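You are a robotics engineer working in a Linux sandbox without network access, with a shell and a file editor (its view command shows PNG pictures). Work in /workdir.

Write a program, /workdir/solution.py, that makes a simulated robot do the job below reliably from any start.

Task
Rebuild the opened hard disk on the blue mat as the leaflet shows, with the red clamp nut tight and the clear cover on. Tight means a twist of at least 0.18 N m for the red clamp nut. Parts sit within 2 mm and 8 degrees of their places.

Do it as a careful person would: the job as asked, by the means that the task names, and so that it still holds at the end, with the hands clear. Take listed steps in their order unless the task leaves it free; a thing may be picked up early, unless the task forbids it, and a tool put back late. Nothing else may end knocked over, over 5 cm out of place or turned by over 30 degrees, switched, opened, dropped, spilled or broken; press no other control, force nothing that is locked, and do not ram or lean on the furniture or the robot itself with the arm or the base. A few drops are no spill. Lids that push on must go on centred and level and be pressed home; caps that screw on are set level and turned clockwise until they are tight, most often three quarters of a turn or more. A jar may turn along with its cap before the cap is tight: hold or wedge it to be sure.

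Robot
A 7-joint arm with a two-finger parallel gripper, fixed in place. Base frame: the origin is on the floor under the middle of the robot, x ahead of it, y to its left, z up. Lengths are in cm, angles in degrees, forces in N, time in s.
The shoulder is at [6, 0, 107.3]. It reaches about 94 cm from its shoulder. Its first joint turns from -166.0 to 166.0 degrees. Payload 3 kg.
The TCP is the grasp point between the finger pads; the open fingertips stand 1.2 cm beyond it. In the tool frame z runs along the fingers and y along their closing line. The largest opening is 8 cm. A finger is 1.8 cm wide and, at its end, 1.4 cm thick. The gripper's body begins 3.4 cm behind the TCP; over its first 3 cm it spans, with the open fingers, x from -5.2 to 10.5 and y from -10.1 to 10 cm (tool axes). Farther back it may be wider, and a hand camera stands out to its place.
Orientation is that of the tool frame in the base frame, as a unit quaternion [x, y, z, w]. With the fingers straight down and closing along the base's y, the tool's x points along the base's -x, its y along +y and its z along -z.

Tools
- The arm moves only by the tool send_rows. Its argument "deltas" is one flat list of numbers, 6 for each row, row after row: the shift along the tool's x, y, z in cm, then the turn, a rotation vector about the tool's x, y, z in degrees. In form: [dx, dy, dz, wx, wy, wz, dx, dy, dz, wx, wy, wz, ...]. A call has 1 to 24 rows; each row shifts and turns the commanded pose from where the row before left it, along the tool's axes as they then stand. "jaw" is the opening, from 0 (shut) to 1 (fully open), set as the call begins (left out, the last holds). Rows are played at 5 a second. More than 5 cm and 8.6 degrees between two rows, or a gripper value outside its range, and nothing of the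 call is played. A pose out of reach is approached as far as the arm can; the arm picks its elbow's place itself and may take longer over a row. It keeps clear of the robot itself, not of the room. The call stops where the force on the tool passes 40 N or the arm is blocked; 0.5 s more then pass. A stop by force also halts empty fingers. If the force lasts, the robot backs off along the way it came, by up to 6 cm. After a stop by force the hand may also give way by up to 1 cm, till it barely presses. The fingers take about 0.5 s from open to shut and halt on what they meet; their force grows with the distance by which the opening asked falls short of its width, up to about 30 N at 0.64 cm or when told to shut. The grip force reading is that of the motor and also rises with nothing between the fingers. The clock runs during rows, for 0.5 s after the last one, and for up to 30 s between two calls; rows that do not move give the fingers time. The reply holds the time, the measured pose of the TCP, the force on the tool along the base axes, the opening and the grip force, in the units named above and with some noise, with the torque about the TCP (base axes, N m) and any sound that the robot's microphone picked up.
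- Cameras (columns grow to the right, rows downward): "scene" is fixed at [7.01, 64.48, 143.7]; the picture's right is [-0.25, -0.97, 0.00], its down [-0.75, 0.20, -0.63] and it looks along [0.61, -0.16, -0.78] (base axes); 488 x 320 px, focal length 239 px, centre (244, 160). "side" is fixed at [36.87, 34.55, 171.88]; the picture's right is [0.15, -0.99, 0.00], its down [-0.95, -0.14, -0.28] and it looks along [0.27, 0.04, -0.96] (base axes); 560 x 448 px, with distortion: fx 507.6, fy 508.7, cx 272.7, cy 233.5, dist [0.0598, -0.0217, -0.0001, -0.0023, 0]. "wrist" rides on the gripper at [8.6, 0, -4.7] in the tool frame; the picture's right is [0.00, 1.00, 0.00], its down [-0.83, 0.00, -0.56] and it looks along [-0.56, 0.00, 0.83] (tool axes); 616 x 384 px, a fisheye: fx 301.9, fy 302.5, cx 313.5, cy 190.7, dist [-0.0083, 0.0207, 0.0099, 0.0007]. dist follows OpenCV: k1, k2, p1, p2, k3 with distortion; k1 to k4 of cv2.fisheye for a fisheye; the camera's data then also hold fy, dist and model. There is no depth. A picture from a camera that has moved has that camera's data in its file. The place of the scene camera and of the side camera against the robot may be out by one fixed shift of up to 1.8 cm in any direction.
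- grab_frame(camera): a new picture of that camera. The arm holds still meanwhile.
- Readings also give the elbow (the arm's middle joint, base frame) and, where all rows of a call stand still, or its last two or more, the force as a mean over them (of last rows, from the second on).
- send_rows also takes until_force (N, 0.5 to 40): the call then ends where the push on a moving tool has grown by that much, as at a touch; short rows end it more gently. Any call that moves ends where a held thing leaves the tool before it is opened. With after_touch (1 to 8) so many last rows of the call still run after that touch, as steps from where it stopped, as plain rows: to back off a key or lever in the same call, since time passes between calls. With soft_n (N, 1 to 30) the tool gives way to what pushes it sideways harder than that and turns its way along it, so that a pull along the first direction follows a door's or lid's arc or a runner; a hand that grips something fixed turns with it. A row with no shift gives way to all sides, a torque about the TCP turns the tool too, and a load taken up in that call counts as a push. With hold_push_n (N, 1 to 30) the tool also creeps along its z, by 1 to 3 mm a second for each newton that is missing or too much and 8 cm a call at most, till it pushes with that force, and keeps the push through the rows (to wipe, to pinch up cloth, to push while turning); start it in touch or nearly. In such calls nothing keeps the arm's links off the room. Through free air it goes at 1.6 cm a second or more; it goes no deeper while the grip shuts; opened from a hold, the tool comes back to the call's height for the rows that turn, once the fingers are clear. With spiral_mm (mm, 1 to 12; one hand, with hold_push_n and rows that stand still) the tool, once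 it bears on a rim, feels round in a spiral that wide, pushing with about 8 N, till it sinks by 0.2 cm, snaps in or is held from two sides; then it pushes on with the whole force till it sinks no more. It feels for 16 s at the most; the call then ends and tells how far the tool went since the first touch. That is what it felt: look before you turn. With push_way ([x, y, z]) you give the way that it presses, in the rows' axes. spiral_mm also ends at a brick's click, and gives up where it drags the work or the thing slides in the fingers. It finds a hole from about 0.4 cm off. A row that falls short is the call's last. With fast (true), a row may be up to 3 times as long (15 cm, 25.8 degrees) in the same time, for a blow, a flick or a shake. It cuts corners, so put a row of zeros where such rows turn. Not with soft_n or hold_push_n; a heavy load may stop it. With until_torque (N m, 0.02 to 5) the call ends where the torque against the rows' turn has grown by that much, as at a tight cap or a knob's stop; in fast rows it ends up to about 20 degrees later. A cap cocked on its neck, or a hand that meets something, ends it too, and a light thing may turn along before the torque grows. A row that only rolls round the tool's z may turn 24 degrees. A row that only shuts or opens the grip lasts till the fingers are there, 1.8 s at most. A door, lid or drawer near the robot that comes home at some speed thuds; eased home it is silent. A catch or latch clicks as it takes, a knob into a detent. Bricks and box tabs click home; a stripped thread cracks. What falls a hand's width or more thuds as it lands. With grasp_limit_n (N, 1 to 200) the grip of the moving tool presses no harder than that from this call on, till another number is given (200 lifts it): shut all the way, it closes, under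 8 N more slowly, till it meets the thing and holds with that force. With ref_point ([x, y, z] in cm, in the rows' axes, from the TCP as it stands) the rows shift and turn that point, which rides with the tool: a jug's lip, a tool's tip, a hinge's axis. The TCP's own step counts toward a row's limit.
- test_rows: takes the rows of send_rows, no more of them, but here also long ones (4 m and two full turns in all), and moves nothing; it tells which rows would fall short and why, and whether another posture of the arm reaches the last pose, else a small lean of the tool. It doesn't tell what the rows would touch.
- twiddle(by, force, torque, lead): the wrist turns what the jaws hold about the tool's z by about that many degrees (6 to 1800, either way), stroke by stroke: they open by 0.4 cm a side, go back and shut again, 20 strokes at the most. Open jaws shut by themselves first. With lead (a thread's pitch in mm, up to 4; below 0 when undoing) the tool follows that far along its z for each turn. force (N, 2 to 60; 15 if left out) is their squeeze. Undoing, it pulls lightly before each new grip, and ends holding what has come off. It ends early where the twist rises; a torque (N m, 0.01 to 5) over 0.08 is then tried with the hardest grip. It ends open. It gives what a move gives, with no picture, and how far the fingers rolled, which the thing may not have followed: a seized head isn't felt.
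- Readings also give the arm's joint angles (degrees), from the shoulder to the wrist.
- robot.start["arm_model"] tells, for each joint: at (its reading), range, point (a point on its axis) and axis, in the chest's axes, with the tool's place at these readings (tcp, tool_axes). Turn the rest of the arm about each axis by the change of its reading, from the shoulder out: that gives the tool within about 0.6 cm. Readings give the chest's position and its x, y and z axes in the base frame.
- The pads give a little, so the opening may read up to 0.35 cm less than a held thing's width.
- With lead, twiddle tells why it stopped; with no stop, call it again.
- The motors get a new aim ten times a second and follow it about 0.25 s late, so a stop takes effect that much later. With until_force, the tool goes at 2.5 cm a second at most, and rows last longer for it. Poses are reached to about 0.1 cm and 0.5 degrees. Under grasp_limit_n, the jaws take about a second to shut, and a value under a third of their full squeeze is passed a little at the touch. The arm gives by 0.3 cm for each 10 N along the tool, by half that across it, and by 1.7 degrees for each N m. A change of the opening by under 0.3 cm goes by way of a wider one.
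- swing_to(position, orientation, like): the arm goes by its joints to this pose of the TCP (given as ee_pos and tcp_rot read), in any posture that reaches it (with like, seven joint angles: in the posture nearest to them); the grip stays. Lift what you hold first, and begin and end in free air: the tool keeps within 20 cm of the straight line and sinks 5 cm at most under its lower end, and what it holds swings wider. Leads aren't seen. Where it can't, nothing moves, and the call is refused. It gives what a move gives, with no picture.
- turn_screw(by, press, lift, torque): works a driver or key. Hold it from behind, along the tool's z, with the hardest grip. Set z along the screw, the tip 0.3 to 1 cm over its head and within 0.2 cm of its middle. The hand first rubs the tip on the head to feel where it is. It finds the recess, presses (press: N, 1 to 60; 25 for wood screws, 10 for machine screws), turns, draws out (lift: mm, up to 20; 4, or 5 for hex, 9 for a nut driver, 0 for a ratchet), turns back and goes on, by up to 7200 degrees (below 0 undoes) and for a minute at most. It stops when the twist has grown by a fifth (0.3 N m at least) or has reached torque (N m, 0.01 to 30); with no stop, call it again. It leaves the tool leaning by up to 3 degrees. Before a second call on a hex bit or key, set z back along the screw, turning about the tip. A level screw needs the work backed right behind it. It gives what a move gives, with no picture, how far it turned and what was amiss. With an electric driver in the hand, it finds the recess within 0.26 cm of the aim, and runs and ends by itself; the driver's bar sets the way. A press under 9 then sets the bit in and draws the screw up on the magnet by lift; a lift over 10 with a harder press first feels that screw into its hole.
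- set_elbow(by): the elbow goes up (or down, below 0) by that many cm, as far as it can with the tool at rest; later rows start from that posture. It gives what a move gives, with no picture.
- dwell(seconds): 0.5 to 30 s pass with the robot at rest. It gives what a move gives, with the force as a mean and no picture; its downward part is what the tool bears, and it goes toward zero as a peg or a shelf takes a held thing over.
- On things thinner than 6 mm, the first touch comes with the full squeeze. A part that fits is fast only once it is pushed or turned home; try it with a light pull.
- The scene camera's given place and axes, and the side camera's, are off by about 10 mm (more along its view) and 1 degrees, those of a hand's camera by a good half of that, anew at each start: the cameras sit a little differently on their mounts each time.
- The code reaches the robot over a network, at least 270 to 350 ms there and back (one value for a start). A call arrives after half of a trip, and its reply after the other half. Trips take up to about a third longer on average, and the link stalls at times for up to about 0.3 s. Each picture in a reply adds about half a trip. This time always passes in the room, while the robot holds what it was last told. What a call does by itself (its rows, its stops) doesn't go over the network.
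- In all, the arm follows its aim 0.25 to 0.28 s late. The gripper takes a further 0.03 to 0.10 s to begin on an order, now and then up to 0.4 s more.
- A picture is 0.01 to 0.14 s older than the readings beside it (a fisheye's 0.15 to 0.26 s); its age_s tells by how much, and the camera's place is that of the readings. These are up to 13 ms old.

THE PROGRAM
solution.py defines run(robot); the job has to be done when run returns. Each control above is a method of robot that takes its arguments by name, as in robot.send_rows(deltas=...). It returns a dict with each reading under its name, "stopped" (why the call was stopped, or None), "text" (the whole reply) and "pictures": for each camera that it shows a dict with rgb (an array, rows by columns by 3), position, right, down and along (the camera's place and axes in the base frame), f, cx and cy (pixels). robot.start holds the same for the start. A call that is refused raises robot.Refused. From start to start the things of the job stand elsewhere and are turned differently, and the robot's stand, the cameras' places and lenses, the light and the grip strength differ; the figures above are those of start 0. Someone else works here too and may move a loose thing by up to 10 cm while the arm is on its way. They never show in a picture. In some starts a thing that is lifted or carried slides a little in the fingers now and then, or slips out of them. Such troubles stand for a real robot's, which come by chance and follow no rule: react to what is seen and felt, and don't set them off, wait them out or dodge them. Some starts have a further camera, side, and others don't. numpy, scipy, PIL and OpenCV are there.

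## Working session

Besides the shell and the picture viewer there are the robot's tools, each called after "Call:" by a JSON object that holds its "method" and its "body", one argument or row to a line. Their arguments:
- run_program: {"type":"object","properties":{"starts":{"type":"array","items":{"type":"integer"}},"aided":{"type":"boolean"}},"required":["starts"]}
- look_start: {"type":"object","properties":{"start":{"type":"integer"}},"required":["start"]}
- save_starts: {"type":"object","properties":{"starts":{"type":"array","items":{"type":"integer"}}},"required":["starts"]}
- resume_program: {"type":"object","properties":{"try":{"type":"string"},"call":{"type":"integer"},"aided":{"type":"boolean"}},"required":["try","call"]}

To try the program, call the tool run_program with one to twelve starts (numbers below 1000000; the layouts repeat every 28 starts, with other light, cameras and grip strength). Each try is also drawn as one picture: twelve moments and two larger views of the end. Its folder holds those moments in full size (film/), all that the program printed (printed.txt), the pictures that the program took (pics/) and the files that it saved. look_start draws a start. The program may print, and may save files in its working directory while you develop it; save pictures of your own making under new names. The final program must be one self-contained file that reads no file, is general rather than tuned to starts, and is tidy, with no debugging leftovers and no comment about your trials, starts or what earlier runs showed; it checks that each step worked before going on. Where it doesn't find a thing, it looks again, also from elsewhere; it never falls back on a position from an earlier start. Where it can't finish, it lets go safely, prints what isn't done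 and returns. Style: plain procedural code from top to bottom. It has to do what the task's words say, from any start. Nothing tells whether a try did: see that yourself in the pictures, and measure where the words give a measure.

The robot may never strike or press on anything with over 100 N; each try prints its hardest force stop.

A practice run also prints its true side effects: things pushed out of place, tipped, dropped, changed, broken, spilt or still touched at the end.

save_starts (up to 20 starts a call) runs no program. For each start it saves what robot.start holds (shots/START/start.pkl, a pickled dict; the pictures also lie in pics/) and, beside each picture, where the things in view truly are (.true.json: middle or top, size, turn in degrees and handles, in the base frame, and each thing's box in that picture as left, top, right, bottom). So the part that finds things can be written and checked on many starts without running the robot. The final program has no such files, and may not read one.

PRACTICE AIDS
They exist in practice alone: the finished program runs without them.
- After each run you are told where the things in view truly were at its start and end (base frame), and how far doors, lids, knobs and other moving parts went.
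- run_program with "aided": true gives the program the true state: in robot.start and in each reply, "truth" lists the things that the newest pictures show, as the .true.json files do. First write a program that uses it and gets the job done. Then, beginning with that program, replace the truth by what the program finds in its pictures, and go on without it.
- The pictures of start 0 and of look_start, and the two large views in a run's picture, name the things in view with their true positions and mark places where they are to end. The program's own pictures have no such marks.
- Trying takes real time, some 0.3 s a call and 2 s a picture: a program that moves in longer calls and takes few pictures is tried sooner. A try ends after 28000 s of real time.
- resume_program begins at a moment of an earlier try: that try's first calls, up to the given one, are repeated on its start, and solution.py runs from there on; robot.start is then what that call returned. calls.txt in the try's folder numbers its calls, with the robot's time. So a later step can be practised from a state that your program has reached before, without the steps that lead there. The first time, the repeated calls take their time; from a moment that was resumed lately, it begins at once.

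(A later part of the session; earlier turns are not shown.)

```bash
cd /workdir && cat src/a_core.py src/b_models.py
```

```text
"""Rebuild the opened hard disk on the blue mat in the order that its leaflet shows.

The wrist camera surveys the mat and is calibrated on the drive. Every part is found by fitting its outline to
several pictures, carried to its seat and looked at again. A part that is not on its seat is searched for, turned
upright or moved to a free spot if need be, and fitted again.

Lengths are in cm, angles in degrees. A pose is a position p and a rotation matrix R in the base frame.
    view:  a wrist picture with the camera's pose and lens
    model: the edges, colour zones, solid lumps and grips of one kind of part, in the part's own frame
    thing: a model at a pose, with the marks that its fit to the pictures earned
    seat:  a thing at its place in the drive, with the depth over which it has to slide straight down
    grip:  the tool's pose in the part's frame, with the width between the fingers
    way:   a pose at which to take or leave a part, with the jaw's opening and the height left for it to fall
    plan:  a grip, a way to pick the part up and a way to place it
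"""
from itertools import product

import cv2
import numpy as np
from scipy.ndimage import binary_fill_holes
from scipy.optimize import least_squares
from scipy.spatial.transform import Rotation

SHOULDER = np.array([6.0, 0.0, 107.3])
UPPER_ARM, FOREARM = 32.7, 39.3
MOUNT = np.array([8.58, 0.0, -4.75])  # the wrist camera in the tool frame
BENCH_HEIGHT = 75.2  # a rough value for the first look; the drive then gives the true one
UP = np.array([0.0, 0.0, 1.0])

# What is known so far: the latest reply, the tool's measured pose (p, R) and commanded pose (aim), the camera's
# calibration, the mat, its boards, the drive, the loose and the fitted parts, and the tool poses that failed.
STATE = {}


# ---------- Geometry and the arm's reach ----------

def unit(v):
    return v / (np.linalg.norm(v, axis=-1, keepdims=True) + 1e-12)


def wrap(angle, period=360.0):
    return (angle + period / 2) % period - period / 2


def heading(angle):
    return np.array([np.cos(np.radians(angle)), np.sin(np.radians(angle)), 0.0])


def bearing(v):
    return np.degrees(np.arctan2(v[1], v[0]))


def turned(vector):
    return Rotation.from_rotvec(vector, degrees=True).as_matrix()


def tilt_of(R):
    return np.degrees(np.arccos(np.clip(R[2, 2], -1, 1)))


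def leans(angles, directions):
    """No turn, and a lean by each angle in so many directions."""
    return [np.eye(3)] + [turned(angle * heading(a)) for angle in angles for a in np.arange(directions) * 360 / directions]


def levelled(R):
    """The nearest orientation that has one of its axes vertical."""
    index = np.abs(R[2]).argmax()
    axis = R[:, index] * np.sign(R[2, index])
    return turned(unit(np.cross(axis, UP)) * np.degrees(np.arccos(min(axis[2], 1)))) @ R


def plane(centre, yaw, width, depth, cell):
    """A level grid of points."""
    u, v = np.meshgrid(np.arange(-width / 2, width / 2 + 1e-6, cell), np.arange(-depth / 2, depth / 2 + 1e-6, cell))
    return np.asarray(centre) + u[..., None] * heading(yaw) + v[..., None] * heading(yaw + 90)


def attitude(yaw, lean=(0.0, 0.0)):
    """The tool's orientation with the fingers down, turned by yaw, and their tips leaning along a level vector."""
    return turned([lean[1], -lean[0], 0.0]) @ turned(yaw * UP) @ np.diag([-1.0, 1.0, -1.0])


def yaw_and_lean(p, R):
    """The inverse of attitude, with the yaw counted from the middle of the last joint's range."""
    lean = unit(R[:2, 2]) * tilt_of(-R)
    yaw = bearing(-(turned([-lean[1], lean[0], 0.0]) @ R)[:, 0])
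    middle = bearing(p - SHOULDER) + 45
    return middle + wrap(yaw - middle), lean


def wrist_offset(p, R):
    """The way from the shoulder to the wrist."""
    out = p - SHOULDER
    return out - 20.7 * R[:, 2] - 8.8 * unit(out - R[:, 2] * (out @ R[:, 2]))


def reachable(p, R, longest=70.4):
    """Whether the arm's length and the range of its wrist allow this pose with the elbow up."""
    yaw, lean = yaw_and_lean(p, R)
    wrist, outward = wrist_offset(p, R), lean @ unit((p - SHOULDER)[:2])
    span = np.linalg.norm(wrist)
    if not 24 < span < longest or abs(yaw - bearing(p - SHOULDER) - 45) > 150 + max(outward, 0) / 3:
        return False
    forearm_dip = np.arccos((FOREARM ** 2 + span ** 2 - UPPER_ARM ** 2) / (2 * FOREARM * span)) - np.arcsin(wrist[2] / span)
    return np.linalg.norm(lean) - 62 < outward < 104 - np.degrees(forearm_dip)


# ---------- Pictures ----------

BLUE, DARK, PALE, GREY, AMBER, RED, LINES = range(7)  # channels: six colours, then lines by their direction
MAT_COLOUR = np.float32([70, 102, 145])


def picture(raw):
    axes = Rotation.from_matrix(np.array([raw["right"], raw["down"], raw["along"]]).T).as_matrix()
    dist = raw.get("dist")
    return dict(rgb=raw["rgb"], at=np.array(raw["position"], float), axes=axes,
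                f=np.array([raw["f"], raw.get("fy", raw["f"])]), centre=np.array([raw["cx"], raw["cy"]]),
                dist=np.zeros(4) if dist is None else np.array(dist), fisheye=raw.get("model") == "fisheye")


def project(pic, points):
    """The pixels that show these points."""
    local = (points - pic["at"]) @ pic["axes"]
    x, y, z = local[..., 0], local[..., 1], local[..., 2]
    r = np.sqrt(x * x + y * y) + 1e-9
    k = pic["dist"]
    if pic["fisheye"]:
        t = np.arctan2(r, z)
        t2 = t * t
        scale = t * (1 + t2 * (k[0] + t2 * (k[1] + t2 * (k[2] + t2 * k[3])))) / r
    else:
        z = np.maximum(z, 1e-3)
        t2 = np.minimum((r / z) ** 2, 2)
        scale = (1 + t2 * (k[0] + t2 * k[1])) / z
    return local[..., :2] * scale[..., None] * pic["f"] + pic["centre"]


def sample(image, uv, method=cv2.INTER_LINEAR):
    if not uv.size:
        return np.zeros(uv.shape[:-1] + image.shape[2:], image.dtype)
    values = cv2.remap(image, uv.reshape(len(uv), -1, 2).astype(np.float32), None, method)
    return values.reshape(uv.shape[:-1] + image.shape[2:])


def is_blue(rgb):
    level = np.log(rgb + 8.0)
    return (level[..., 2] - level[..., 0] > 0.35) & (level[..., 2] - level[..., 1] > 0.12) & (rgb[..., 2] > 40)


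def above(value, limit, width):
    """A soft comparison, from 0 to 1."""
    return np.clip((value - limit) / width + 0.5, 0, 1)


def colour_maps(rgb):
    """How well each pixel matches each of the six colours."""
    r, g, b = np.moveaxis(np.log(rgb + 10), -1, 0)
    neutral = above(0.3, np.abs(r - b - 0.05), 0.2) * above(0.25, np.abs(r - g), 0.15)
    light = (r + g) / 2
    return np.dstack([above(b - r, 0.35, 0.2) * above(b - g, 0.15, 0.1),
                      above(0.45, np.abs(r - b), 0.2) * above(4.55, light, 0.3),
                      neutral * above(light, 4.75, 0.4),
                      neutral,
                      above(g - b, 0.22, 0.2) * above(r - b, 0.33, 0.2) * above(0.85, r - g, 0.2) * above(r - g, -0.1, 0.1),
                      above(0.25, g - b, 0.2) * above(r - g, 0.5, 0.3)])


def mounted(view, error):
    """The view with its camera shifted and turned from the given place by the error of its mount."""
    at, axes = view["given"]
    return dict(view, at=at + axes @ error[:3], axes=axes @ turned(error[3:]), error=error)


def develop(raw, p, R, gap):
    """Make a view of a wrist picture: balance its colours on the mat and mask the fingers."""
    view = picture(raw)
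    view = mounted(dict(view, given=(view["at"], view["axes"]), tool=(p, R)), STATE["camera error"])
    rgb = raw["rgb"].astype(np.float32)
    blue = is_blue(rgb)
    if blue.sum() > 4000:
        STATE["gain"] = MAT_COLOUR / np.median(rgb[blue], 0)
    view["rgb"] = rgb * STATE["gain"]
    view["clear"] = np.zeros(blue.shape, np.float32)
    view["clear"][4:-4, 4:-4] = rgb.max(2)[4:-4, 4:-4] > 0
    for side in (1, -1):
        corners = np.array([(x, side * (gap / 2 + y), z) for x in (-1.0, 1.0) for y, z in
                            ((0, 1.3), (1.6, 1.3), (2.4, -1), (2.4, -4), (0, -4))])
        cv2.fillConvexPoly(view["clear"], cv2.convexHull(project(view, p + corners @ R.T).astype(np.int32)), 0)
    view["colours"] = np.uint8(255 * colour_maps(cv2.GaussianBlur(view["rgb"], (0, 0), 0.6)))
    return view


# ---------- Building blocks of the models ----------
# An edge is six vectors: a point, the way along it, the normals of its two faces (the second is zero for a marking
# on one face), the way outward, and how the colour changes on going outward.
# A zone is a point, the normal there and a colour.
# A lump is a box or a post: its middle, its three half sizes, the radius of its corners and its yaw.

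BRIGHTER, DARKER, COLDER, ANY = (0.6, 0.6, 0.6), (-0.6, -0.6, -0.6), (-1, 0, 1), (0, 0, 0)
UPRIGHT, OVERTURNED, ON_SIDE, ON_END = np.eye(3), turned([180, 0, 0]), turned([90, 0, 0]), turned([0, 90, 0])


def circle(radius, x=0.0, y=0.0):
    count = 24 if radius < 2 else 48
    return np.array([(x, y) + radius * heading(a)[:2] for a in np.arange(count) * 360 / count])


def rectangle(length, width, x=0.0, y=0.0):
    return np.array([(1, -1), (1, 1), (-1, 1), (-1, -1)]) * (length / 2, width / 2) + (x, y)


def rounded(length, width, bevel):
    corners = np.vstack([rectangle(length, width - 1.2 * bevel), rectangle(length - 1.2 * bevel, width)])
    return corners[[0, 1, 5, 6, 2, 3, 7, 4]]


def border(corners, spacing, closed=True):
    """Points on the sides of a polygon, each with the way along and the way outward."""
    for a, b in list(zip(corners, np.roll(corners, -1, 0)))[:len(corners) - (not closed)]:
        count = max(1, int(np.linalg.norm(b - a) / spacing))
        along = np.r_[unit(b - a), 0]
        for t in (np.arange(count) + 0.5) / count:
            yield np.r_[a + (0.05 + 0.9 * t) * (b - a), 0], along, np.cross(along, UP)


def face(corners, z, outside, spacing=0.25, facing=1, closed=True):
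    """The edges of a flat outline that shows from above (facing 1) or from below (facing -1)."""
    return [(p + z * UP, along, facing * UP, 0 * UP, out, outside) for p, along, out in border(corners, spacing, closed)]


def solid(corners, foot, top, outside, spacing=0.25):
    """The edges of an upright prism."""
    edges = [(p + z * UP, along, cap, out, cap + out, outside)
             for z, cap in ((top, UP), (foot, -UP)) for p, along, out in border(corners, spacing)]
    sides = [out for _, _, out in border(corners, np.inf)]
    for i, corner in enumerate(corners):
        for z in np.arange(foot + 0.2, top - 0.15, spacing):
            edges.append((np.r_[corner, z], UP, sides[i], sides[i - 1], sides[i] + sides[i - 1], outside))
    return edges


def swung(edges, R, shift=(0, 0, 0)):
    return [(R @ edge[0] + shift, *(R @ v for v in edge[1:5]), edge[5]) for edge in edges]


def long_sides(foot, top):
    """The edges of a yoke's plate that show from its two long sides."""
    rims = face(rectangle(4.6, top - foot), 1.0, ANY, 0.4)
    return [edge for R in (ON_SIDE, ON_SIDE.T) for edge in swung(rims, R, (0, 0, (foot + top) / 2))]


def flanks(corners, foot, top):
    """The upper and lower edges of a prism that show from its left and from its right."""
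    return [(p + z * UP, along, (0, 0.6 * np.sign(out[1]), 0), 0 * UP, cap, ANY)
            for z, cap in ((top, UP), (foot, -UP)) for p, along, out in border(corners, 0.25) if abs(out[1]) > 0.4]


def patch(corners, z, colour, spacing=0.5, facing=1):
    """Zones on a level face."""
    return [np.r_[p + z * UP, facing * UP, colour] for p, _, _ in border(corners, spacing)]


def walls(corners, levels, colour, spacing=0.4):
    """Zones on upright faces."""
    return [np.r_[p + z * UP, out, colour] for p, _, out in border(corners, spacing) for z in levels]


def lump(length, width, foot, top, x=0.0, y=0.0, yaw=0.0):
    return np.array([x, y, (foot + top) / 2, length / 2, width / 2, (top - foot) / 2, 0, yaw])


def post(radius, foot, top, x=0.0, y=0.0):
    return np.array([x, y, (foot + top) / 2, radius, radius, (top - foot) / 2, radius, 0])


def across(axis, width, height, depths=(0.6, 0.4, 0.2, 0.0), aside=0.0, along=0.0):
    """A kind of grip: its point, its closing line, its width, how far the fingertips may go past the point, and
    by how much the width may shrink as the part turns in the fingers."""
    return height * UP + aside * heading(axis - 90) + along * heading(axis), heading(axis), width, depths, 0.0


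def askew(axis, width, narrowest, height):
    """Two kinds of grip at a slant to the sides of a part, for where the hand cannot be set square to it."""
    return [(height * UP, heading(angle), width, (0.3, 0.1), width - narrowest) for angle in (axis, -axis)]


def endwise(height, depths=(0.4, 0.1), aside=0.0):
    """A kind of grip from top to bottom, for a part that lies on its side."""
    return np.array([0, aside, height / 2]), UP, height, depths, 0.0


def shape(name, edges, zones, lumps, **facts):
    """A model. The facts of a part are:

    count:   how many there are
    period:  the turn about its z after which it looks the same (0 if it is round)
    rests:   the orientations in which it may lie after a fall
    twins:   the turns after which it looks much the same
    doubt:   the quality of fit below which it counts as not seen
    tumbles: the angles by which to tip it over when it is upside down
    grips:   the kinds of grip that can fit it, and spare, those that can only move it
    """
    hull = np.array([np.r_[corner + (x, y), z + side * height]
                     for x, y, z, a, b, height, radius, _ in lumps for side in (1, -1)
                     for corner in (circle(radius)[::2] if radius else rectangle(2 * a, 2 * b))])
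    return dict(name=name, edges=np.array(edges, float), zones=np.array(zones, float), lumps=np.array(lumps), hull=hull,
                radius=np.linalg.norm(hull[:, :2], axis=1).max(), height=hull[:, 2].max(), **facts)


# ---------- The drive and its parts ----------

HUB, PIVOT, YOKES = (-2.81, 0.2), (2.605, -1.4), (4.47, -0.41)
RAMP_POCKET, FILTER_POCKET = (-1.595, -3.64), (4.21, 3.31)
SPINDLE_TOP = 3.45
ROLLS = [turned([0, pitch, 0]) @ turned([roll, 0, 0]) for pitch in (0, 18, -18) for roll in np.arange(0, 360, 22.5)]
SLOPES = leans([12, 25, 40, 60, 90], 16)
HALF_TURNS = [UPRIGHT, OVERTURNED, turned([0, 180, 0]), turned([0, 0, 180])]
SIGNS = [(1, 1), (1, -1), (-1, 1), (-1, -1)]

DRIVE = shape(
    "drive",
    [edge for edge in solid(rectangle(18.57, 13.35), 0.0, 0.77, COLDER, 0.6) if edge[2][2] > 0]
    + solid(rectangle(14.7, 10.2), 0.8, 1.68, BRIGHTER, 0.6)
    + face(rectangle(1.58, 0.89, 0.8, 3.81), 1.23, COLDER)
    + face(circle(1.55, *HUB), 1.53, DARKER),
    patch(rectangle(17.4, 11.9), 0.77, GREY, 2.5) + patch(rectangle(11, 6), 1.1, DARK, 2)
    + patch(rectangle(1, 0.4, 0.8, 3.81), 1.23, AMBER, 0.3) + patch(rectangle(0.8, 0.8, *HUB), 3.43, PALE, 0.3),
    [lump(18.6, 13.4, 0, 0.8), lump(14.7, 10.2, 0, 1.1), post(0.97, 0, SPINDLE_TOP, *HUB), post(1.55, 0, 1.5, *HUB),
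     post(0.25, 0, 3.0, *PIVOT), post(0.19, 0, 2.85, 3.575, 1.27), post(0.19, 0, 2.85, 5.365, -2.09),
     lump(1.8, 1.4, 0, 1.4, *RAMP_POCKET, 28), lump(3.1, 1.9, 0, 1.4, *FILTER_POCKET), lump(1.6, 0.9, 0, 1.2, 0.8, 3.81)]
    + [lump(14.7, 0.2, 0, 1.7, 0, 5 * side) for side in (1, -1)] + [lump(0.2, 10.2, 0, 1.7, 7.25 * side) for side in (1, -1)]
    + [post(0.33, 0, 2.4, 6.73 * u, 4.46 * v) for u, v in SIGNS] + [lump(1, 2, 0, 1.6, 7.9 * u, 3 * v) for u, v in SIGNS])

SLOT = np.array([(-1.45, 0.38), (-1.15, 0.18), (-0.35, 0.18), (-0.35, -0.18), (-1.15, -0.18), (-1.45, -0.38)])
RAMP = shape(
    "orange ramp",
    [edge for edge in solid(rectangle(1.4, 1.0), 0, 1.5, COLDER, 0.15) if edge[0][0] < 0.69 or edge[0][2] < 1.5]
    + face(np.array([(0.19, -0.35), (0.19, 0.35)]), 1.5, DARKER, 0.06, closed=False)
    + swung(face(SLOT, 0.7, DARKER, 0.15, closed=False), ON_END),
    patch(rectangle(0.5, 0.6, -0.3), 1.5, AMBER, 0.2) + patch(rectangle(1.0, 0.6), 0, AMBER, 0.3, -1)
    + walls(rectangle(1.4, 1.0), (0.3, 0.7, 1.1), AMBER, 0.3),
    [lump(1.4, 1.0, 0, 1.5)],
    count=1, period=360, rests=[UPRIGHT, ON_SIDE], twins=HALF_TURNS[1:] + [ON_END @ turn for turn in HALF_TURNS],
    doubt=0.5, tumbles=(70, 64), grips=[across(90, 1.0, 1.15)],
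    spare=[across(90, 1.0, 0.75, (0.3,)), across(0, 1.4, 0.75, (0.3,)), endwise(1.5)]
    + [across(90, 1.0, height, (0.05,), x) for height in (0.4, 1.1) for x in (0.35, -0.35)]
    + [across(0, 1.4, height, (0.05,), x) for height in (0.4, 0.9) for x in (0.15, -0.15)]
    + askew(30, 1.72, 1.0, 0.9) + askew(60, 1.6, 1.0, 0.9))

PLATTER = shape(
    "platter",
    face(circle(3.25), 0.13, ANY) + face(circle(1.0), 0.13, ANY),
    patch(circle(2.3), 0.13, GREY),
    [post(3.25, 0, 0.13)],
    count=3, period=0, rests=SLOPES, twins=[], doubt=0.44, tumbles=(60, 45),
    grips=[across(0, 6.5, 0.065, (0.3, 0.15, 0.0))], spare=[across(90, 6.5, 0.065, (0.2, 0.0))])

SPACER = shape(
    "spacer ring",
    solid(circle(1.45), 0, 0.4, COLDER) + face(circle(1.0)[::-1], 0.4, COLDER),
    patch(circle(1.22), 0.4, AMBER) + walls(circle(1.45), [0.2], AMBER),
    [post(1.45, 0, 0.4)],
    count=2, period=0, rests=SLOPES, twins=[], doubt=0.28, tumbles=(60, 45),
    grips=[across(0, 2.9, 0.2, (0.3, 0.15))], spare=[across(angle, 2.9, 0.2, (0.2, 0.03)) for angle in (0, 90)])

NUT = shape(
    "red clamp nut",
    solid(circle(1.5), 0, 0.75, COLDER) + face(circle(0.99)[::-1], 0.75, COLDER),
    patch(circle(1.22), 0.75, RED) + walls(circle(1.5), [0.4], RED),
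    [post(1.5, 0, 0.75)],
    count=1, period=0, rests=SLOPES, twins=[], doubt=0.36, tumbles=(60, 45),
    grips=[across(0, 3.0, 0.4, (0.4, 0.28))], spare=[across(angle, 3.0, 0.4, (0.2, 0.03)) for angle in (0, 90)])

SILVER_YOKE = shape(
    "silver yoke",
    face(rectangle(4.6, 2.0), 0.25, ANY) + face(rectangle(4.6, 2.0), 0, ANY, facing=-1) + long_sides(0, 0.25)
    + [edge for x in (1.9, -1.9) for edge in
       face(circle(0.39, x), 1.0, ANY)[::2] + face(circle(0.22, x)[::-1], 1.0, DARKER)[::3]
       + face(circle(0.22, x)[::-1], 0, DARKER, facing=-1)[::3]],
    patch(rectangle(4.2, 1.7), 0.25, PALE) + patch(rectangle(2, 0.6), 0.4, GREY, 0.22)
    + patch(rectangle(3.0, 1.4), 0, GREY, facing=-1) + walls(rectangle(4.6, 2.0), [0.12], PALE, 0.8),
    [lump(4.6, 2.0, 0, 0.45), post(0.39, 0, 1.0, 1.9), post(0.39, 0, 1.0, -1.9)],
    count=1, period=180, rests=ROLLS, twins=[OVERTURNED], doubt=0.44, tumbles=(110, 104),
    grips=[across(0, 4.6, 0.15, (0.25, 0.1, 0.0))],
    spare=[across(90, 2.0, 0.12, (0.3, 0.1, 0.0), x) for x in (0, 1.0, 1.9)]
    + [across(0, 4.6, 0.12, (0.1, 0.0), 0.6), endwise(0.45, aside=0.3)])

BLUE_YOKE = shape(
    "blue yoke",
    face(rectangle(4.6, 2.0), 0.55, ANY) + face(rectangle(4.6, 2.0), 0.3, ANY, facing=-1) + long_sides(0.3, 0.55)
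    + [edge for x in (1.9, -1.9) for z, facing in ((0.55, 1), (0.3, -1))
       for edge in face(circle(0.25, x)[::-1], z, DARKER, facing=facing)[::3]],
    patch(rectangle(4.2, 1.6), 0.55, BLUE) + patch(rectangle(2, 0.6), 0.55, BLUE)
    + patch(rectangle(4.2, 1.8), 0.3, BLUE, facing=-1) + patch(rectangle(1.6, 0.5), 0, GREY, facing=-1)
    + walls(rectangle(4.6, 2.0), [0.42], BLUE),
    [lump(4.6, 2.0, 0.3, 0.55), lump(2.4, 1.0, 0, 0.3)],
    count=1, period=180, rests=ROLLS, twins=[OVERTURNED], doubt=0.36, tumbles=(110, 104),
    grips=[across(0, 4.6, 0.4, (0.35, 0.2))],
    spare=[across(90, 2.0, 0.42, (0.3, 0.1, -0.07), x) for x in (0, 1.0, 1.9)]
    + [across(0, 4.6, 0.42, (0.1, -0.07), 0.6), endwise(0.55, aside=0.3)])

ARM = np.array([(-0.7, 0.55), (-3.1, 0.22), (-4.4, 0.06), (-4.4, -0.06), (-3.1, -0.22), (-0.7, -0.55)])
COIL = np.array([(0.9, -0.5), (2.84, -1.14), (2.84, 1.14), (0.9, 0.5)])
HEAD = shape(
    "head stack",
    [edge for hub, arm, coil, facing in ((1.4, 1.25, 0.45, 1), (0, 0.1, 0.3, -1)) for edge in
     face(np.roll(circle(0.77), 9, 0)[:19], hub, ANY, facing=facing, closed=False)
     + face(circle(0.28)[::-1], hub, DARKER, facing=facing)[::2]
     + face(ARM, arm, ANY, facing=facing, closed=False) + face(COIL, coil, ANY, facing=facing, closed=False)]
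    + flanks(circle(0.77), 0, 1.4) + flanks(ARM, 0.1, 1.25) + flanks(COIL, 0.3, 0.45)
    + [((x, y * side, z), UP, (0, 0.6 * side, 0), 0 * UP, (-1, 0, 0), ANY)
       for x, y in ((-4.45, 0), (0, 0.77)) for z in np.arange(0.2, 1.2, 0.15) for side in (1, -1)],
    [zone for z, low, facing in ((1.35, 0.45, 1), (0.05, 0.3, -1)) for zone in
     patch(circle(0.52)[::3], z, PALE, facing=facing) + patch(rectangle(2, 0.2, -1.8), z, PALE, facing=facing)
     + patch(rectangle(0.1, 0.1), z, DARK, facing=facing) + patch(rectangle(0.8, 0.4, 1.9), low, DARK, 0.3, facing)]
    + walls(circle(0.77), (0.4, 1.0), GREY) + walls(ARM[1:5], (0.7,), GREY, 1.0) + walls(COIL, (0.38,), DARK),
    [post(0.77, 0, 1.4), lump(2.0, 0.9, 0.1, 1.25, -1.5), lump(2.0, 0.4, 0.1, 1.25, -3.5),
     lump(1.0, 1.5, 0.3, 0.45, 1.35), lump(1.0, 2.28, 0.3, 0.45, 2.34)],
    count=1, period=360, twins=[OVERTURNED], doubt=0.36, tumbles=(112, 106),
    rests=[slope @ side for slope in leans([20], 6) for side in (UPRIGHT, OVERTURNED)]
    + [turned([0, -10, 0]) @ side for side in (ON_SIDE, ON_SIDE.T)],
    grips=[across(90, 1.55, 1.0, (0.45, 0.25))],
    spare=[across(angle, 1.55, height, (0.3, 0.05)) for angle in (90, 72, 108) for height in (0.9, 0.4)]
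    + [across(0, 7.35, 0.38, (0.3, 0.05), along=-0.83), endwise(1.4)] + askew(54, 2.4, 1.55, 0.9) + askew(38, 3.5, 1.55, 0.9))

FILTER = shape(
    "white filter",
    solid(rounded(2.6, 1.4, 0.25), 0, 1.58, (-1, -0.5, 0), 0.2) + face(rounded(1.98, 0.89, 0.2), 1.58, BRIGHTER, 0.2),
    patch(rectangle(2.3, 1.12), 1.58, PALE, 0.3) + patch(rectangle(1.4, 0.3), 1.58, GREY)
    + patch(rectangle(2, 0.8), 0, PALE, 0.3, -1) + walls(rectangle(2.6, 1.4), (0.4, 0.8, 1.2), PALE),
    [lump(2.6, 1.4, 0, 1.6)],
    count=1, period=180, rests=[UPRIGHT, ON_SIDE, ON_END], twins=[OVERTURNED, ON_SIDE, ON_SIDE.T],
    doubt=0.36, tumbles=(70, 64), grips=[across(0, 2.6, 1.2), across(90, 1.4, 1.2)],
    spare=[across(0, 2.6, 0.8, (0.3,)), endwise(1.6), endwise(1.6, (0.05,), 0.3)]
    + [across(90, 1.4, height, (0.3, 0.05), x) for x in (0, 0.8) for height in (0.4, 1.2)]
    + [across(0, 2.6, height, (0.05,), 0.3) for height in (0.4, 1.2)] + askew(28, 2.85, 1.4, 0.9) + askew(60, 2.5, 1.4, 0.9))

COVER = shape(
    "clear cover",
    solid(rectangle(14.7, 10.2), 0, 2.15, COLDER, 0.9) + solid(circle(1.09), 2.8, 4.12, BRIGHTER),
    patch(circle(0.8)[::2], 4.12, DARK) + patch(rectangle(0.3, 0.3), 4.12, DARK) + patch(circle(0.6)[::2], 4.12, GREY),
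    [lump(14.7, 10.2, 0, 2.25), post(1.1, 2.2, 4.25)],
    count=1, period=180, rests=leans([7, 14], 4), twins=[], doubt=0.22, tumbles=(),
    grips=[across(angle, 2.2, 3.6, (0.7, 0.45)) for angle in range(0, 180, 15)], spare=[])

PARTS = [RAMP, PLATTER, SPACER, NUT, SILVER_YOKE, HEAD, BLUE_YOKE, FILTER, COVER]

# The leaflet's steps, in the drive's frame: the part, its spot, the height of its foot, its yaw and the height at
# which its pin or pocket begins. The nut's height is the one at which it meets the thread.
STEPS = [(RAMP, RAMP_POCKET, 1.1, 28, 1.4),
         (PLATTER, HUB, 1.5, 0, SPINDLE_TOP),
         (SPACER, HUB, 1.63, 0, SPINDLE_TOP),
         (PLATTER, HUB, 2.03, 0, SPINDLE_TOP),
         (SPACER, HUB, 2.16, 0, SPINDLE_TOP),
         (PLATTER, HUB, 2.56, 0, SPINDLE_TOP),
         (NUT, HUB, 2.98, 0, SPINDLE_TOP),
         (SILVER_YOKE, YOKES, 1.1, 118, 2.85),
         (HEAD, PIVOT, 1.35, 28, 3.0),
         (BLUE_YOKE, YOKES, 1.88, 118, 2.85),
         (FILTER, FILTER_POCKET, 1.1, 0, 1.4),
         (COVER, (0, 0), 1.66, 0, 2.6)]
```

```bash
cd /workdir && cat src/c_see.py src/d_move.py
```

```text
# ---------- Fitting a model to pictures ----------

def in_sight(points, view):
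    """Which points are in the picture and hidden neither by the fingers nor by the spindle."""
    shown = sample(view["clear"], project(view, points)) > 0.9
    if "spindle" in STATE:
        to_top, ray = STATE["spindle"] - points, view["at"] - points
        nearest = (to_top * ray)[:, :2].sum(1) / (ray * ray)[:, :2].sum(1)
        along = np.clip(nearest, 0, np.maximum(to_top[:, 2], 0) / np.abs(ray[:, 2]))
        shown &= (along == 0) | (np.linalg.norm((to_top - along[:, None] * ray)[:, :2], axis=1) > 0.93)
    return shown


def visible_edges(edges, p, R, view):
    """The edges of the silhouette, and the markings that face the camera."""
    to_camera = unit((view["at"] - p) @ R - edges[:, 0])
    first, second = (edges[:, 2] * to_camera).sum(1), (edges[:, 3] * to_camera).sum(1)
    edges = edges[np.where(edges[:, 3].any(1), (first > 0) != (second > 0), first > 0.4)]
    return edges[in_sight(p + edges[:, 0] @ R.T, view)]


def edge_hits(edges, p, R, view, reach):
    """For each edge the best colour step within reach pixels: its place, the way across, its weight and distance."""
    points = p + edges[:, 0] @ R.T
    uv = project(view, points)
    normal = unit(project(view, points + 0.01 * edges[:, 1] @ R.T) - uv)[:, ::-1] * (1, -1)
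    normal *= np.sign(((project(view, points + 0.01 * edges[:, 4] @ R.T) - uv) * normal).sum(1))[:, None]
    steps = np.arange(-round(2 * reach) - 2, round(2 * reach) + 3) / 2
    profile = sample(view["rgb"], uv[:, None] + steps[:, None] * normal[:, None], cv2.INTER_CUBIC)
    change = profile[:, 2:] - profile[:, :-2]
    strength = np.where(edges[:, 5].any(1)[:, None], (change * edges[:, 5, None]).sum(2), np.linalg.norm(change, axis=2))
    left, middle, right = strength[:, :-2], strength[:, 1:-1], strength[:, 2:]
    steps = steps[2:-2]
    peaks = np.sqrt(np.maximum(middle, 0)) * (middle >= left) * (middle >= right) * np.exp(-0.7 * (steps / reach) ** 2)
    best = np.arange(len(uv)), peaks.argmax(1)
    offset = steps[best[1]] + 0.25 * (left - right)[best] / np.minimum((left - 2 * middle + right)[best], -1e-6)
    weight = np.where(peaks[best] > 0, np.clip((middle[best] - 2) / 10, 0, 1), 0)
    return uv + np.clip(offset, -reach, reach)[:, None] * normal, normal, weight, np.abs(offset)


def upper_zones(model, R):
    return model["zones"][model["zones"][:, 3:6] @ R[2] > 0.55]


def colour_match(model, p, R, views):
    """The share of the model's upper zones that show their colour."""
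    zones = upper_zones(model, R)
    points = p + zones[:, :3] @ R.T
    total, count = 0.0, 1e-6
    for view in views:
        shown = in_sight(points, view) & (zones[:, 3:6] @ ((view["at"] - p) @ R) > 0)
        total += sample(view["colours"], project(view, points))[shown, zones[shown, 6].astype(int)].sum()
        count += shown.sum()
    return total / count / 255


def fit(model, p, R, views, slack, reaches, axes=np.eye(3)):
    """Move a model until its edges meet those of the pictures, in one round for each reach.

    slack is how far it may shift along and turn about the axes; six more numbers free the camera's mount as well.
    The result's support is the share of its edges that were met, its surplus their lead over the missed ones.
    """
    slack = np.array(slack, float)
    x = np.zeros(len(slack))

    def placed(x):
        change = x * slack
        seen = [mounted(view, view["error"] + change[6:]) for view in views] if len(x) > 6 else views
        return p + axes @ change[:3], turned(axes @ change[3:6]) @ R, seen

    def misfit(x, hits, scale):
        p1, R1, seen = placed(x)
        error = np.concatenate([w * ((project(view, p1 + points @ R1.T) - uv) * normal).sum(1)
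                                for view, (points, uv, normal, w, _) in zip(seen, hits)])
        return np.r_[np.sign(error) * scale * np.sqrt(np.log1p((error / scale) ** 2)), x]

    for reach in reaches:
        p1, R1, seen = placed(x)
        shown = [visible_edges(model["edges"], p1, R1, view) for view in seen]
        hits = [(edges[:, 0], *edge_hits(edges, p1, R1, view, reach)) for edges, view in zip(shown, seen)]
        x = least_squares(misfit, x, args=(hits, reach / 3), method="lm", xtol=1e-4, ftol=1e-4).x
    support = np.concatenate([w * (offset < 0.8) for _, _, _, w, offset in hits])
    p1, R1, seen = placed(x)
    return dict(model=model, p=p1, R=R1, change=x * slack, support=support.sum() / (len(support) + 3),
                surplus=(support - 0.4).sum(), colour=colour_match(model, p1, R1, seen))


def quality(thing):
    return thing["support"] * thing["colour"]


def merit(thing):
    return thing["surplus"] * thing["colour"]


# ---------- Searching pictures for a model ----------

def evidence(views, centre, yaw, width, depth, heights, cell):
    """A space of cells with the colours and the directions of lines that the views show at each."""
    grid = plane(centre, yaw, width, depth, cell)
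    channels = np.zeros((LINES + 8, len(heights)) + grid.shape[:2], np.int16)
    directions = np.float32([255 * heading(a)[:2] for a in range(0, 360, 45)]).T
    for level, z in enumerate(heights):
        grid[..., 2] = z
        layer = np.zeros(grid.shape[:2] + (LINES + 2,), np.float32)
        total = np.full(grid.shape[:2], 1e-9, np.float32)
        for view in views:
            uv = project(view, grid)
            ray = view["at"] - grid
            weight = np.float32(sample(view["clear"], uv) * (ray[..., 2] / (ray * ray).sum(2)) ** 2)
            if weight.any():
                light = cv2.GaussianBlur(np.log(sample(view["rgb"], uv) + 20), (0, 0), 0.8)
                gx, gy = cv2.Sobel(light, -1, 1, 0, scale=0.125), cv2.Sobel(light, -1, 0, 1, scale=0.125)
                xx, xy, yy = (gx * gx).sum(2), (gx * gy).sum(2), (gy * gy).sum(2)
                layer[..., :LINES] += sample(view["colours"], uv) * weight[..., None]
                layer[..., LINES:] += np.dstack([yy - xx, -2 * xy]) * (weight / (xx + yy + 0.004))[..., None]
                total += weight
        channels[:, level] = np.moveaxis(np.dstack([layer[..., :LINES], layer[..., LINES:] @ directions]), -1, 0) / total
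    return dict(channels=channels, grid=grid, yaw=yaw, heights=heights, cell=cell)


def lowest(model, R):
    return (model["hull"] @ R[2]).min()


def footing(model, R):
    """The way from a part's origin to the point under its middle that is level with its lowest point."""
    return np.r_[R[:2, 2] * model["height"] / 2, lowest(model, R)]


def cues(model, R):
    """Groups of lines and colours that a model shows from above: their points, their channels and the group's share."""
    edges, zones = model["edges"], upper_zones(model, R)
    edges = edges[((edges[:, 2:4] @ R[2]).max(1) > 0.55) & (np.abs(edges[:, 1] @ R[2]) < 0.7)]
    lines = LINES + np.round(bearing(R @ edges[:, 1].T) / 22.5) % 8
    if min(len(edges), len(zones)) < 4:
        return
    families = 2 * (edges[:, 0, 2] > 2.5) + (np.abs(edges[:, 1, 0]) > 0.7)
    for points, kinds, groups in ((edges[:, 0], lines, families), (zones[:, :3], zones[:, 6], zones[:, 6])):
        for group in set(groups):
            members, share = np.flatnonzero(groups == group), 1 / len(set(groups))
            members = members[np.linspace(0, len(members) - 1, min(len(members), int(60 * share))).astype(int)]
            yield points[members] @ R.T - footing(model, R), kinds[members], share


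def mean_of_windows(channels, corners, size):
    """The mean of equal blocks of cells, each given by its channel and its corner."""
    total = np.zeros(size, np.int16)
    for kind, *corner in corners.astype(int).tolist():
        window = channels[kind][tuple(slice(max(i, 0), max(i + n, 0)) for i, n in zip(corner, size))]
        total[tuple(slice(max(-i, 0), max(-i, 0) + n) for i, n in zip(corner, window.shape))] += window
    return np.maximum(total, 0) / np.float32(255 * len(corners))


def search(model, space, turns, levels, count, trim=0.0):
    """The best few poses of a model, among these turns, with its foot between two levels and trim inside the space."""
    heights, cell = space["heights"], space["cell"]
    pitch, trim = (heights[1] - heights[0], cell, cell), int(trim / cell)
    first, last = np.searchsorted(heights, levels)
    grid = space["grid"][trim:-trim or None, trim:-trim or None, :2]
    size = (last - first,) + grid.shape[:2]
    best, which = np.full(size, -1, np.float32), np.zeros(size, np.int16)
    for index, R in enumerate(turns):
        groups = list(cues(model, turned(-space["yaw"] * UP) @ R))
        score = np.full(size, bool(groups), np.float32)
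        for points, kinds, share in groups:
            corners = np.c_[kinds, np.round(points[:, ::-1] / pitch) + (first, trim, trim)]
            score *= mean_of_windows(space["channels"], corners, size) ** share
        which[score > best] = index
        np.maximum(best, score, out=best)
    best *= space.get("mask", 1)
    found = []
    for _ in range(count):
        z, y, x = np.unravel_index(best.argmax(), size)
        R = turns[which[z, y, x]]
        p = np.r_[grid[y, x], heights[first + z]] - footing(model, R)
        found.append(dict(model=model, p=p, R=R, score=float(best[z, y, x])))
        best[:, np.linalg.norm(grid - grid[y, x], axis=2) < model["radius"]] = -1
    return found


# ---------- Moving the arm ----------

def block(xs, ys, zs):
    return np.stack(np.meshgrid(xs, ys, zs), -1).reshape(-1, 3)


# Points on the gripper's body and its camera, in the tool frame.
BODY = np.vstack([block(np.linspace(-2.2, 2.2, 5), np.linspace(-10.2, 10.2, 21), [-3.4]),
                  block([-3.2, 3.2], [-10.2, 0, 10.2], [-7, -10]),
                  block(np.linspace(7, 10.6, 4), np.linspace(-2, 2, 5), [-3.4]),
                  block([-5.3, -4], np.linspace(-3, 3, 5), [-4.2]),
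                  block([-6, 6], [-6, 6], [-14, -24])])
TRAVEL_HEIGHT = 5.0  # of the hand and its load over the mat, which clears the tallest part


def fingers(narrow, wide):
    """Points in the room that the fingers sweep between two openings."""
    points = [block(np.linspace(-0.9, 0.9, 7), np.linspace(narrow / 2, wide / 2 + thickness, 7), [z])
              for z, thickness in ((1.2, 1.4), (0.4, 1.6), (-0.4, 1.9), (-1.4, 2.2), (-2.4, 2.5))]
    return np.vstack(points + [half * (1, -1, 1) for half in points])


def on_mat(points):
    """Points in the mat's frame: x along its length, y toward the leaflet behind it."""
    return (points - STATE["mat"]["p"]) @ STATE["mat"]["R"]


def leaflet_gap(points):
    """How far the points stay in front of the leaflet."""
    local = on_mat(points)
    return (STATE["mat"]["size"][1] / 2 + 3.0 + 0.25 * local[..., 2] - local[..., 1]).min(-1)


def note(reply):
    STATE["reply"] = reply
    STATE["p"] = np.array(reply["ee_pos"], float) + STATE["bias"]
    STATE["R"] = Rotation.from_quat(reply["tcp_rot"]).as_matrix()
    return reply


def as_numbers(p, R):
    """A waypoint: position, yaw and lean."""
    return np.r_[p, np.hstack(yaw_and_lean(p, R))]


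def between(a, b, step):
    count = int(max(np.linalg.norm(b[:3] - a[:3]) / step, np.linalg.norm(b[3:] - a[3:]) / 7.8)) + 1
    return list(np.linspace(a, b, count + 1)[1:])


def follow(robot, path, step=4.5, still=0, **options):
    """Send the rows for a list of waypoints and tell whether the tool arrived."""
    p, R = STATE["aim"]
    last, rows = as_numbers(p, R), []
    for waypoint in path:
        for q in between(last, waypoint, step):
            R1 = attitude(q[3], q[4:])
            rows.append(np.r_[R.T @ (q[:3] - p), Rotation.from_matrix(R.T @ R1).as_rotvec(degrees=True)])
            p, R = q[:3], R1
        last = waypoint
    rows += [np.zeros(6)] * still
    for i in range(0, len(rows), 24):
        reply = note(robot.send_rows(deltas=np.concatenate(rows[i:i + 24]).tolist(), **options))
        if reply["stopped"]:
            break
    arrived = not reply["stopped"] and np.linalg.norm(STATE["p"] - p) < 0.6 and np.linalg.norm(STATE["R"] - R) < 0.08
    STATE["aim"] = (p, R) if arrived and "soft_n" not in options else (STATE["p"], STATE["R"])
    return arrived


def move(robot, p, R=None, **options):
    return follow(robot, [as_numbers(p, STATE["aim"][1] if R is None else R)], **options)


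def rise(robot, height, step=0.5, **options):
    return move(robot, STATE["aim"][0] + height * UP, step=step, **options)


def settle(robot, p, R, tolerance):
    """Correct the commanded pose until the measured one is the one wanted."""
    for _ in range(4):
        shift, turn = p - STATE["p"], Rotation.from_matrix(R @ STATE["R"].T).as_rotvec(degrees=True)
        if np.linalg.norm(shift * (1, 1, 0.6)) < tolerance and np.linalg.norm(turn) < 0.7:
            break
        if not move(robot, STATE["aim"][0] + shift * (0.5, 0.5, 0.8), turned(0.5 * turn) @ STATE["aim"][1], until_force=8):
            break


def set_jaw(robot, opening):
    note(robot.send_rows(deltas=[0.0] * 6 * 4, jaw=opening / 8))
    if STATE["reply"]["finger_gap"] < opening - 0.15:
        log("slow jaw", opening, STATE["reply"]["finger_gap"])
        note(robot.dwell(seconds=1))


def glide(robot, p, R, load, **options):
    """Go to a pose over the things on the mat, in front of the leaflet and within reach."""
    body = np.vstack([BODY, fingers(0, 8), load])
    start, goal = as_numbers(*STATE["aim"]), as_numbers(p, R)
    path = []
    for q in [start] + between(start, goal, 2.5 if len(load) else 3.5):
        q, R1 = q.copy(), attitude(q[3], q[4:])
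        q[2] = max(q[2], STATE["mat"]["p"][2] + TRAVEL_HEIGHT - (body @ R1[2]).min())
        if path:
            q[:3] += min(leaflet_gap(q[:3] + body @ R1.T) - 0.3, 0) * STATE["mat"]["R"][:, 1]
            while np.linalg.norm(q[:2]) > 60 and np.linalg.norm(wrist_offset(q[:3], R1)) > 71:
                q[:2] -= 0.3 * unit(q[:2] - SHOULDER[:2])
        path.append(q)
    path = [q for q in path + [goal] if np.abs(q - start).max() > 1e-3]
    path = [q for q, before in zip(path, [start] + path) if np.abs(q - before).max() > 1e-3]
    return follow(robot, path, still=2, **options)


def change_posture(robot, yaw, load):
    """Bring the arm back to its elbow-up posture, in free air over the mat's front."""
    mat = STATE["mat"]
    spot = mat["p"] + mat["R"] @ (0, 4 - mat["size"][1] / 2, 24)
    if not move(robot, np.r_[STATE["p"][:2], max(STATE["p"][2], spot[2] - 8)]) and STATE["reply"]["stopped"]:
        return
    glide(robot, spot, attitude(as_numbers(*STATE["aim"])[3]), load)
    turn = bearing(spot - SHOULDER)
    roll = np.clip(turn - yaw, -180, 90)
    orientation = Rotation.from_matrix(attitude(turn - roll)).as_quat().tolist()
    try:
        note(robot.swing_to(position=spot.tolist(), orientation=orientation, like=[turn, 15, 0, 115, 0, 50, roll]))
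    except robot.Refused:
        note(robot.dwell(seconds=0.5))
    STATE["aim"] = STATE["p"], STATE["R"]
    log("swung", STATE["reply"]["joint angles"])


def travel(robot, p, R, load=np.zeros((0, 3)), **options):
    """Glide to a pose, with a change of posture if the forearm is twisted or the arm keeps falling short."""
    for attempt in range(3):
        if attempt == 2 or (attempt == 0 and abs(STATE["reply"]["joint angles"][4]) > 110 and tilt_of(-R) < 45):
            change_posture(robot, as_numbers(p, R)[3], load)
        if glide(robot, p, R, load, **options):
            return True
        log("short", STATE["p"] - p, STATE["reply"]["joint angles"])
        if STATE["reply"]["stopped"]:
            break
    return False


# ---------- Looking ----------

def snap(robot):
    raw = robot.grab_frame(camera="wrist")["pictures"]["wrist"]
    return develop(raw, STATE["p"], STATE["R"], STATE["reply"]["finger_gap"])


def snap_hand(robot):
    """Take a picture and read the tool's pose, more finely than the readings give it, from the camera's place."""
    view = snap(robot)
    (at, axes), (offset, turn) = view["given"], STATE["mount"]
    STATE["R"] = axes @ turn.T
    STATE["p"] = at - STATE["R"] @ offset
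    return view


def look(robot, target, count, distance=13.5, pitch=0.0, earlier=(), apart=32):
    """Take some views of a point, from directions well apart from each other and from the earlier views."""
    local = MOUNT + distance * np.array([-0.438, 0, 0.899])
    outward = unit((target - SHOULDER)[:2])
    body = np.vstack([BODY, fingers(8, 8)])
    options = []
    for yaw in range(0, 360, 15):
        for lean in range(0, 41, 5):
            R = attitude(yaw, lean * outward + pitch * heading(yaw)[:2])
            p = target - R @ local
            p[2] = max(p[2], STATE["mat"]["p"][2] + TRAVEL_HEIGHT - (body @ R[2]).min())
            if reachable(p, R) and leaflet_gap(p + body @ R.T) > 0.5:
                options.append((p, R, unit(p + R @ MOUNT - target), lean))
                break
    views = []
    while options and len(views) < count:
        rays = [unit(view["at"] - target) for view in views + list(earlier)]
        yaw = as_numbers(*STATE["aim"])[3]
        costs = [lean / 3 + abs(np.degrees(np.arccos(ray[2])) - 2.3 * max(pitch, 0)) / 3 + abs(as_numbers(p, R)[3] - yaw) / 12
                 - min([apart] + [np.degrees(np.linalg.norm(ray - other)) for other in rays]) for p, R, ray, lean in options]
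        p, R, _, _ = options.pop(int(np.argmin(costs)))
        travel(robot, p, R, jaw=1)
        views.append(snap(robot))
    return views


def survey(robot, shift=0.0):
    """Take six views that cover the mat and its margins."""
    mat, views = STATE["mat"], []
    for u, v in ((-21, -17), (-21, 1), (0, 1), (21, 1), (21, -17), (0, -17)):
        camera = mat["p"] + mat["R"] @ (u + shift, v + shift, 24)
        outward = unit((camera - SHOULDER)[:2])
        attitudes = [attitude(mat["yaw"] + 90, lean * outward - 12 * heading(mat["yaw"] + 90)[:2]) for lean in (0, 7, 14)]
        poses = [(camera - back * np.r_[outward, 0.3] - R @ MOUNT, R) for back in range(0, 30, 2) for R in attitudes]
        travel(robot, *next((pose for pose in poses if reachable(*pose)), poses[-1]), jaw=1)
        views.append(snap(robot))
    return views


# ---------- Finding the mat and the drive ----------

def find_mat(views, z):
    """The largest blue rectangle on the bench, or None."""
    grid = plane([45, 10, z], 0, 170, 210, 0.5)
    votes = np.any([is_blue(sample(view["rgb"], project(view, grid))) for view in views], 0).astype(np.uint8)
    votes = binary_fill_holes(cv2.morphologyEx(votes, cv2.MORPH_CLOSE, np.ones((5, 5))))
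    votes = cv2.morphologyEx(votes.astype(np.uint8), cv2.MORPH_OPEN, np.ones((9, 9)))
    count, labels, stats, _ = cv2.connectedComponentsWithStats(votes)
    if count < 2 or stats[1:, 4].max() < 1500:
        return None
    (x, y), size, yaw = cv2.minAreaRect(grid[labels == 1 + stats[1:, 4].argmax()][:, :2].astype(np.float32))
    centre = np.array([x, y, z])
    yaw += 90 * (size[0] < size[1])
    yaw += 180 * (heading(yaw + 90) @ (centre - SHOULDER) < 0)
    return dict(p=centre, R=turned(yaw * UP), yaw=yaw, size=(max(size), min(size)))


def find_boards(views):
    """A map of the mat with the distance to the nearest large thing that covers it."""
    mat = STATE["mat"]
    grid = plane(mat["p"] + 0.3 * UP, mat["yaw"], 80, 56, 0.2)
    covered = ~np.any([is_blue(sample(view["rgb"], project(view, grid))) for view in views], 0)
    covered &= (np.abs(on_mat(grid)[..., :2]) < np.array(mat["size"]) / 2 + 1).all(-1)
    boards = covered.astype(np.uint8)
    for operation, size in ((cv2.MORPH_OPEN, 5), (cv2.MORPH_CLOSE, 13), (cv2.MORPH_OPEN, 19)):
        boards = cv2.morphologyEx(boards, operation, cv2.getStructuringElement(cv2.MORPH_ELLIPSE, (size, size)))
    return 0.2 * cv2.distanceTransform(1 - cv2.dilate(boards, np.ones((3, 3))), cv2.DIST_L2, 5)


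def find_drive(views):
    mat = STATE["mat"]
    space = evidence(views, mat["p"], mat["yaw"], 56, 40, mat["p"][2] + np.arange(-3, 6.1, 0.6), 0.3)
    return search(DRIVE, space, [turned(a * UP) for a in range(0, 360, 3)], mat["p"][2] + np.array([-3.1, 3.1]), 1)[0]


def solve_camera(drive, views, distant):
    """Fit the drive's pose and the error of the camera's mount together; None if the pictures do not bear it out."""
    corners = np.c_[rectangle(12, 8), np.ones(4)]
    yaw, pairs = bearing(drive["R"][:, 0]), []
    for view in views:
        space = evidence([view], drive["p"], yaw, 25, 20, drive["p"][2] + np.arange(-2.8, 6.1, 0.35), 0.16)
        seen = search(DRIVE, space, [drive["R"]], drive["p"][2] + np.array([-2.9, 2.9]), 1)[0]
        seen = fit(DRIVE, seen["p"], seen["R"], [view], [1, 1, 1, 1, 1, 2], (9, 6, 4, 2.5, 1.5))
        if seen["support"] > 0.4:
            pairs.append((view, project(view, seen["p"] + corners @ seen["R"].T)))
    if len(pairs) < 5:
        return None

    def misfit(x):
        points = x[:3] + corners @ turned(x[3] * UP).T
        return np.concatenate([(project(mounted(view, x[4:]), points) - uv).ravel() for view, uv in pairs] + [x[4:]])

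    x = least_squares(misfit, np.r_[drive["p"], yaw, np.zeros(6)], loss="soft_l1").x
    drive = fit(DRIVE, x[:3], turned(x[3] * UP), [mounted(view, x[4:]) for view in views + distant],
                [1, 1, 1, 0.001, 0.001, 2, 1, 1, 1, 1, 1, 1], (6, 4, 2.5, 1.5, 1.5))
    return dict(drive, error=x[4:] + drive["change"][6:]) if drive["support"] > 0.55 else None


def calibrate(robot, views):
    """Look at the drive from all round, calibrate the camera and the readings on it; return it and the views."""
    drive = find_drive(views)
    close = look(robot, drive["p"] + UP, 4, 13)
    close += look(robot, drive["p"] + UP, 4, 17, -20, close)
    drive = solve_camera(drive, close, views)
    if drive is None:
        return None, views
    views = views + close
    rows = np.vstack([np.c_[np.eye(3), view["tool"][1]] for view in views])
    errors = np.concatenate([view["given"][0] - view["tool"][0] - view["tool"][1] @ MOUNT for view in views])
    STATE["bias"], offset = np.split(np.linalg.lstsq(rows, errors, rcond=None)[0], 2)
    turn = Rotation.from_matrix([view["tool"][1].T @ view["given"][1] for view in close]).mean().as_matrix()
    STATE["mount"] = MOUNT + offset, turn
    STATE["camera error"] = drive["error"]
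    STATE["aim"] = STATE["aim"][0] + STATE["bias"], STATE["aim"][1]
    note(STATE["reply"])
    return drive, [mounted(view, drive["error"]) for view in views]
```

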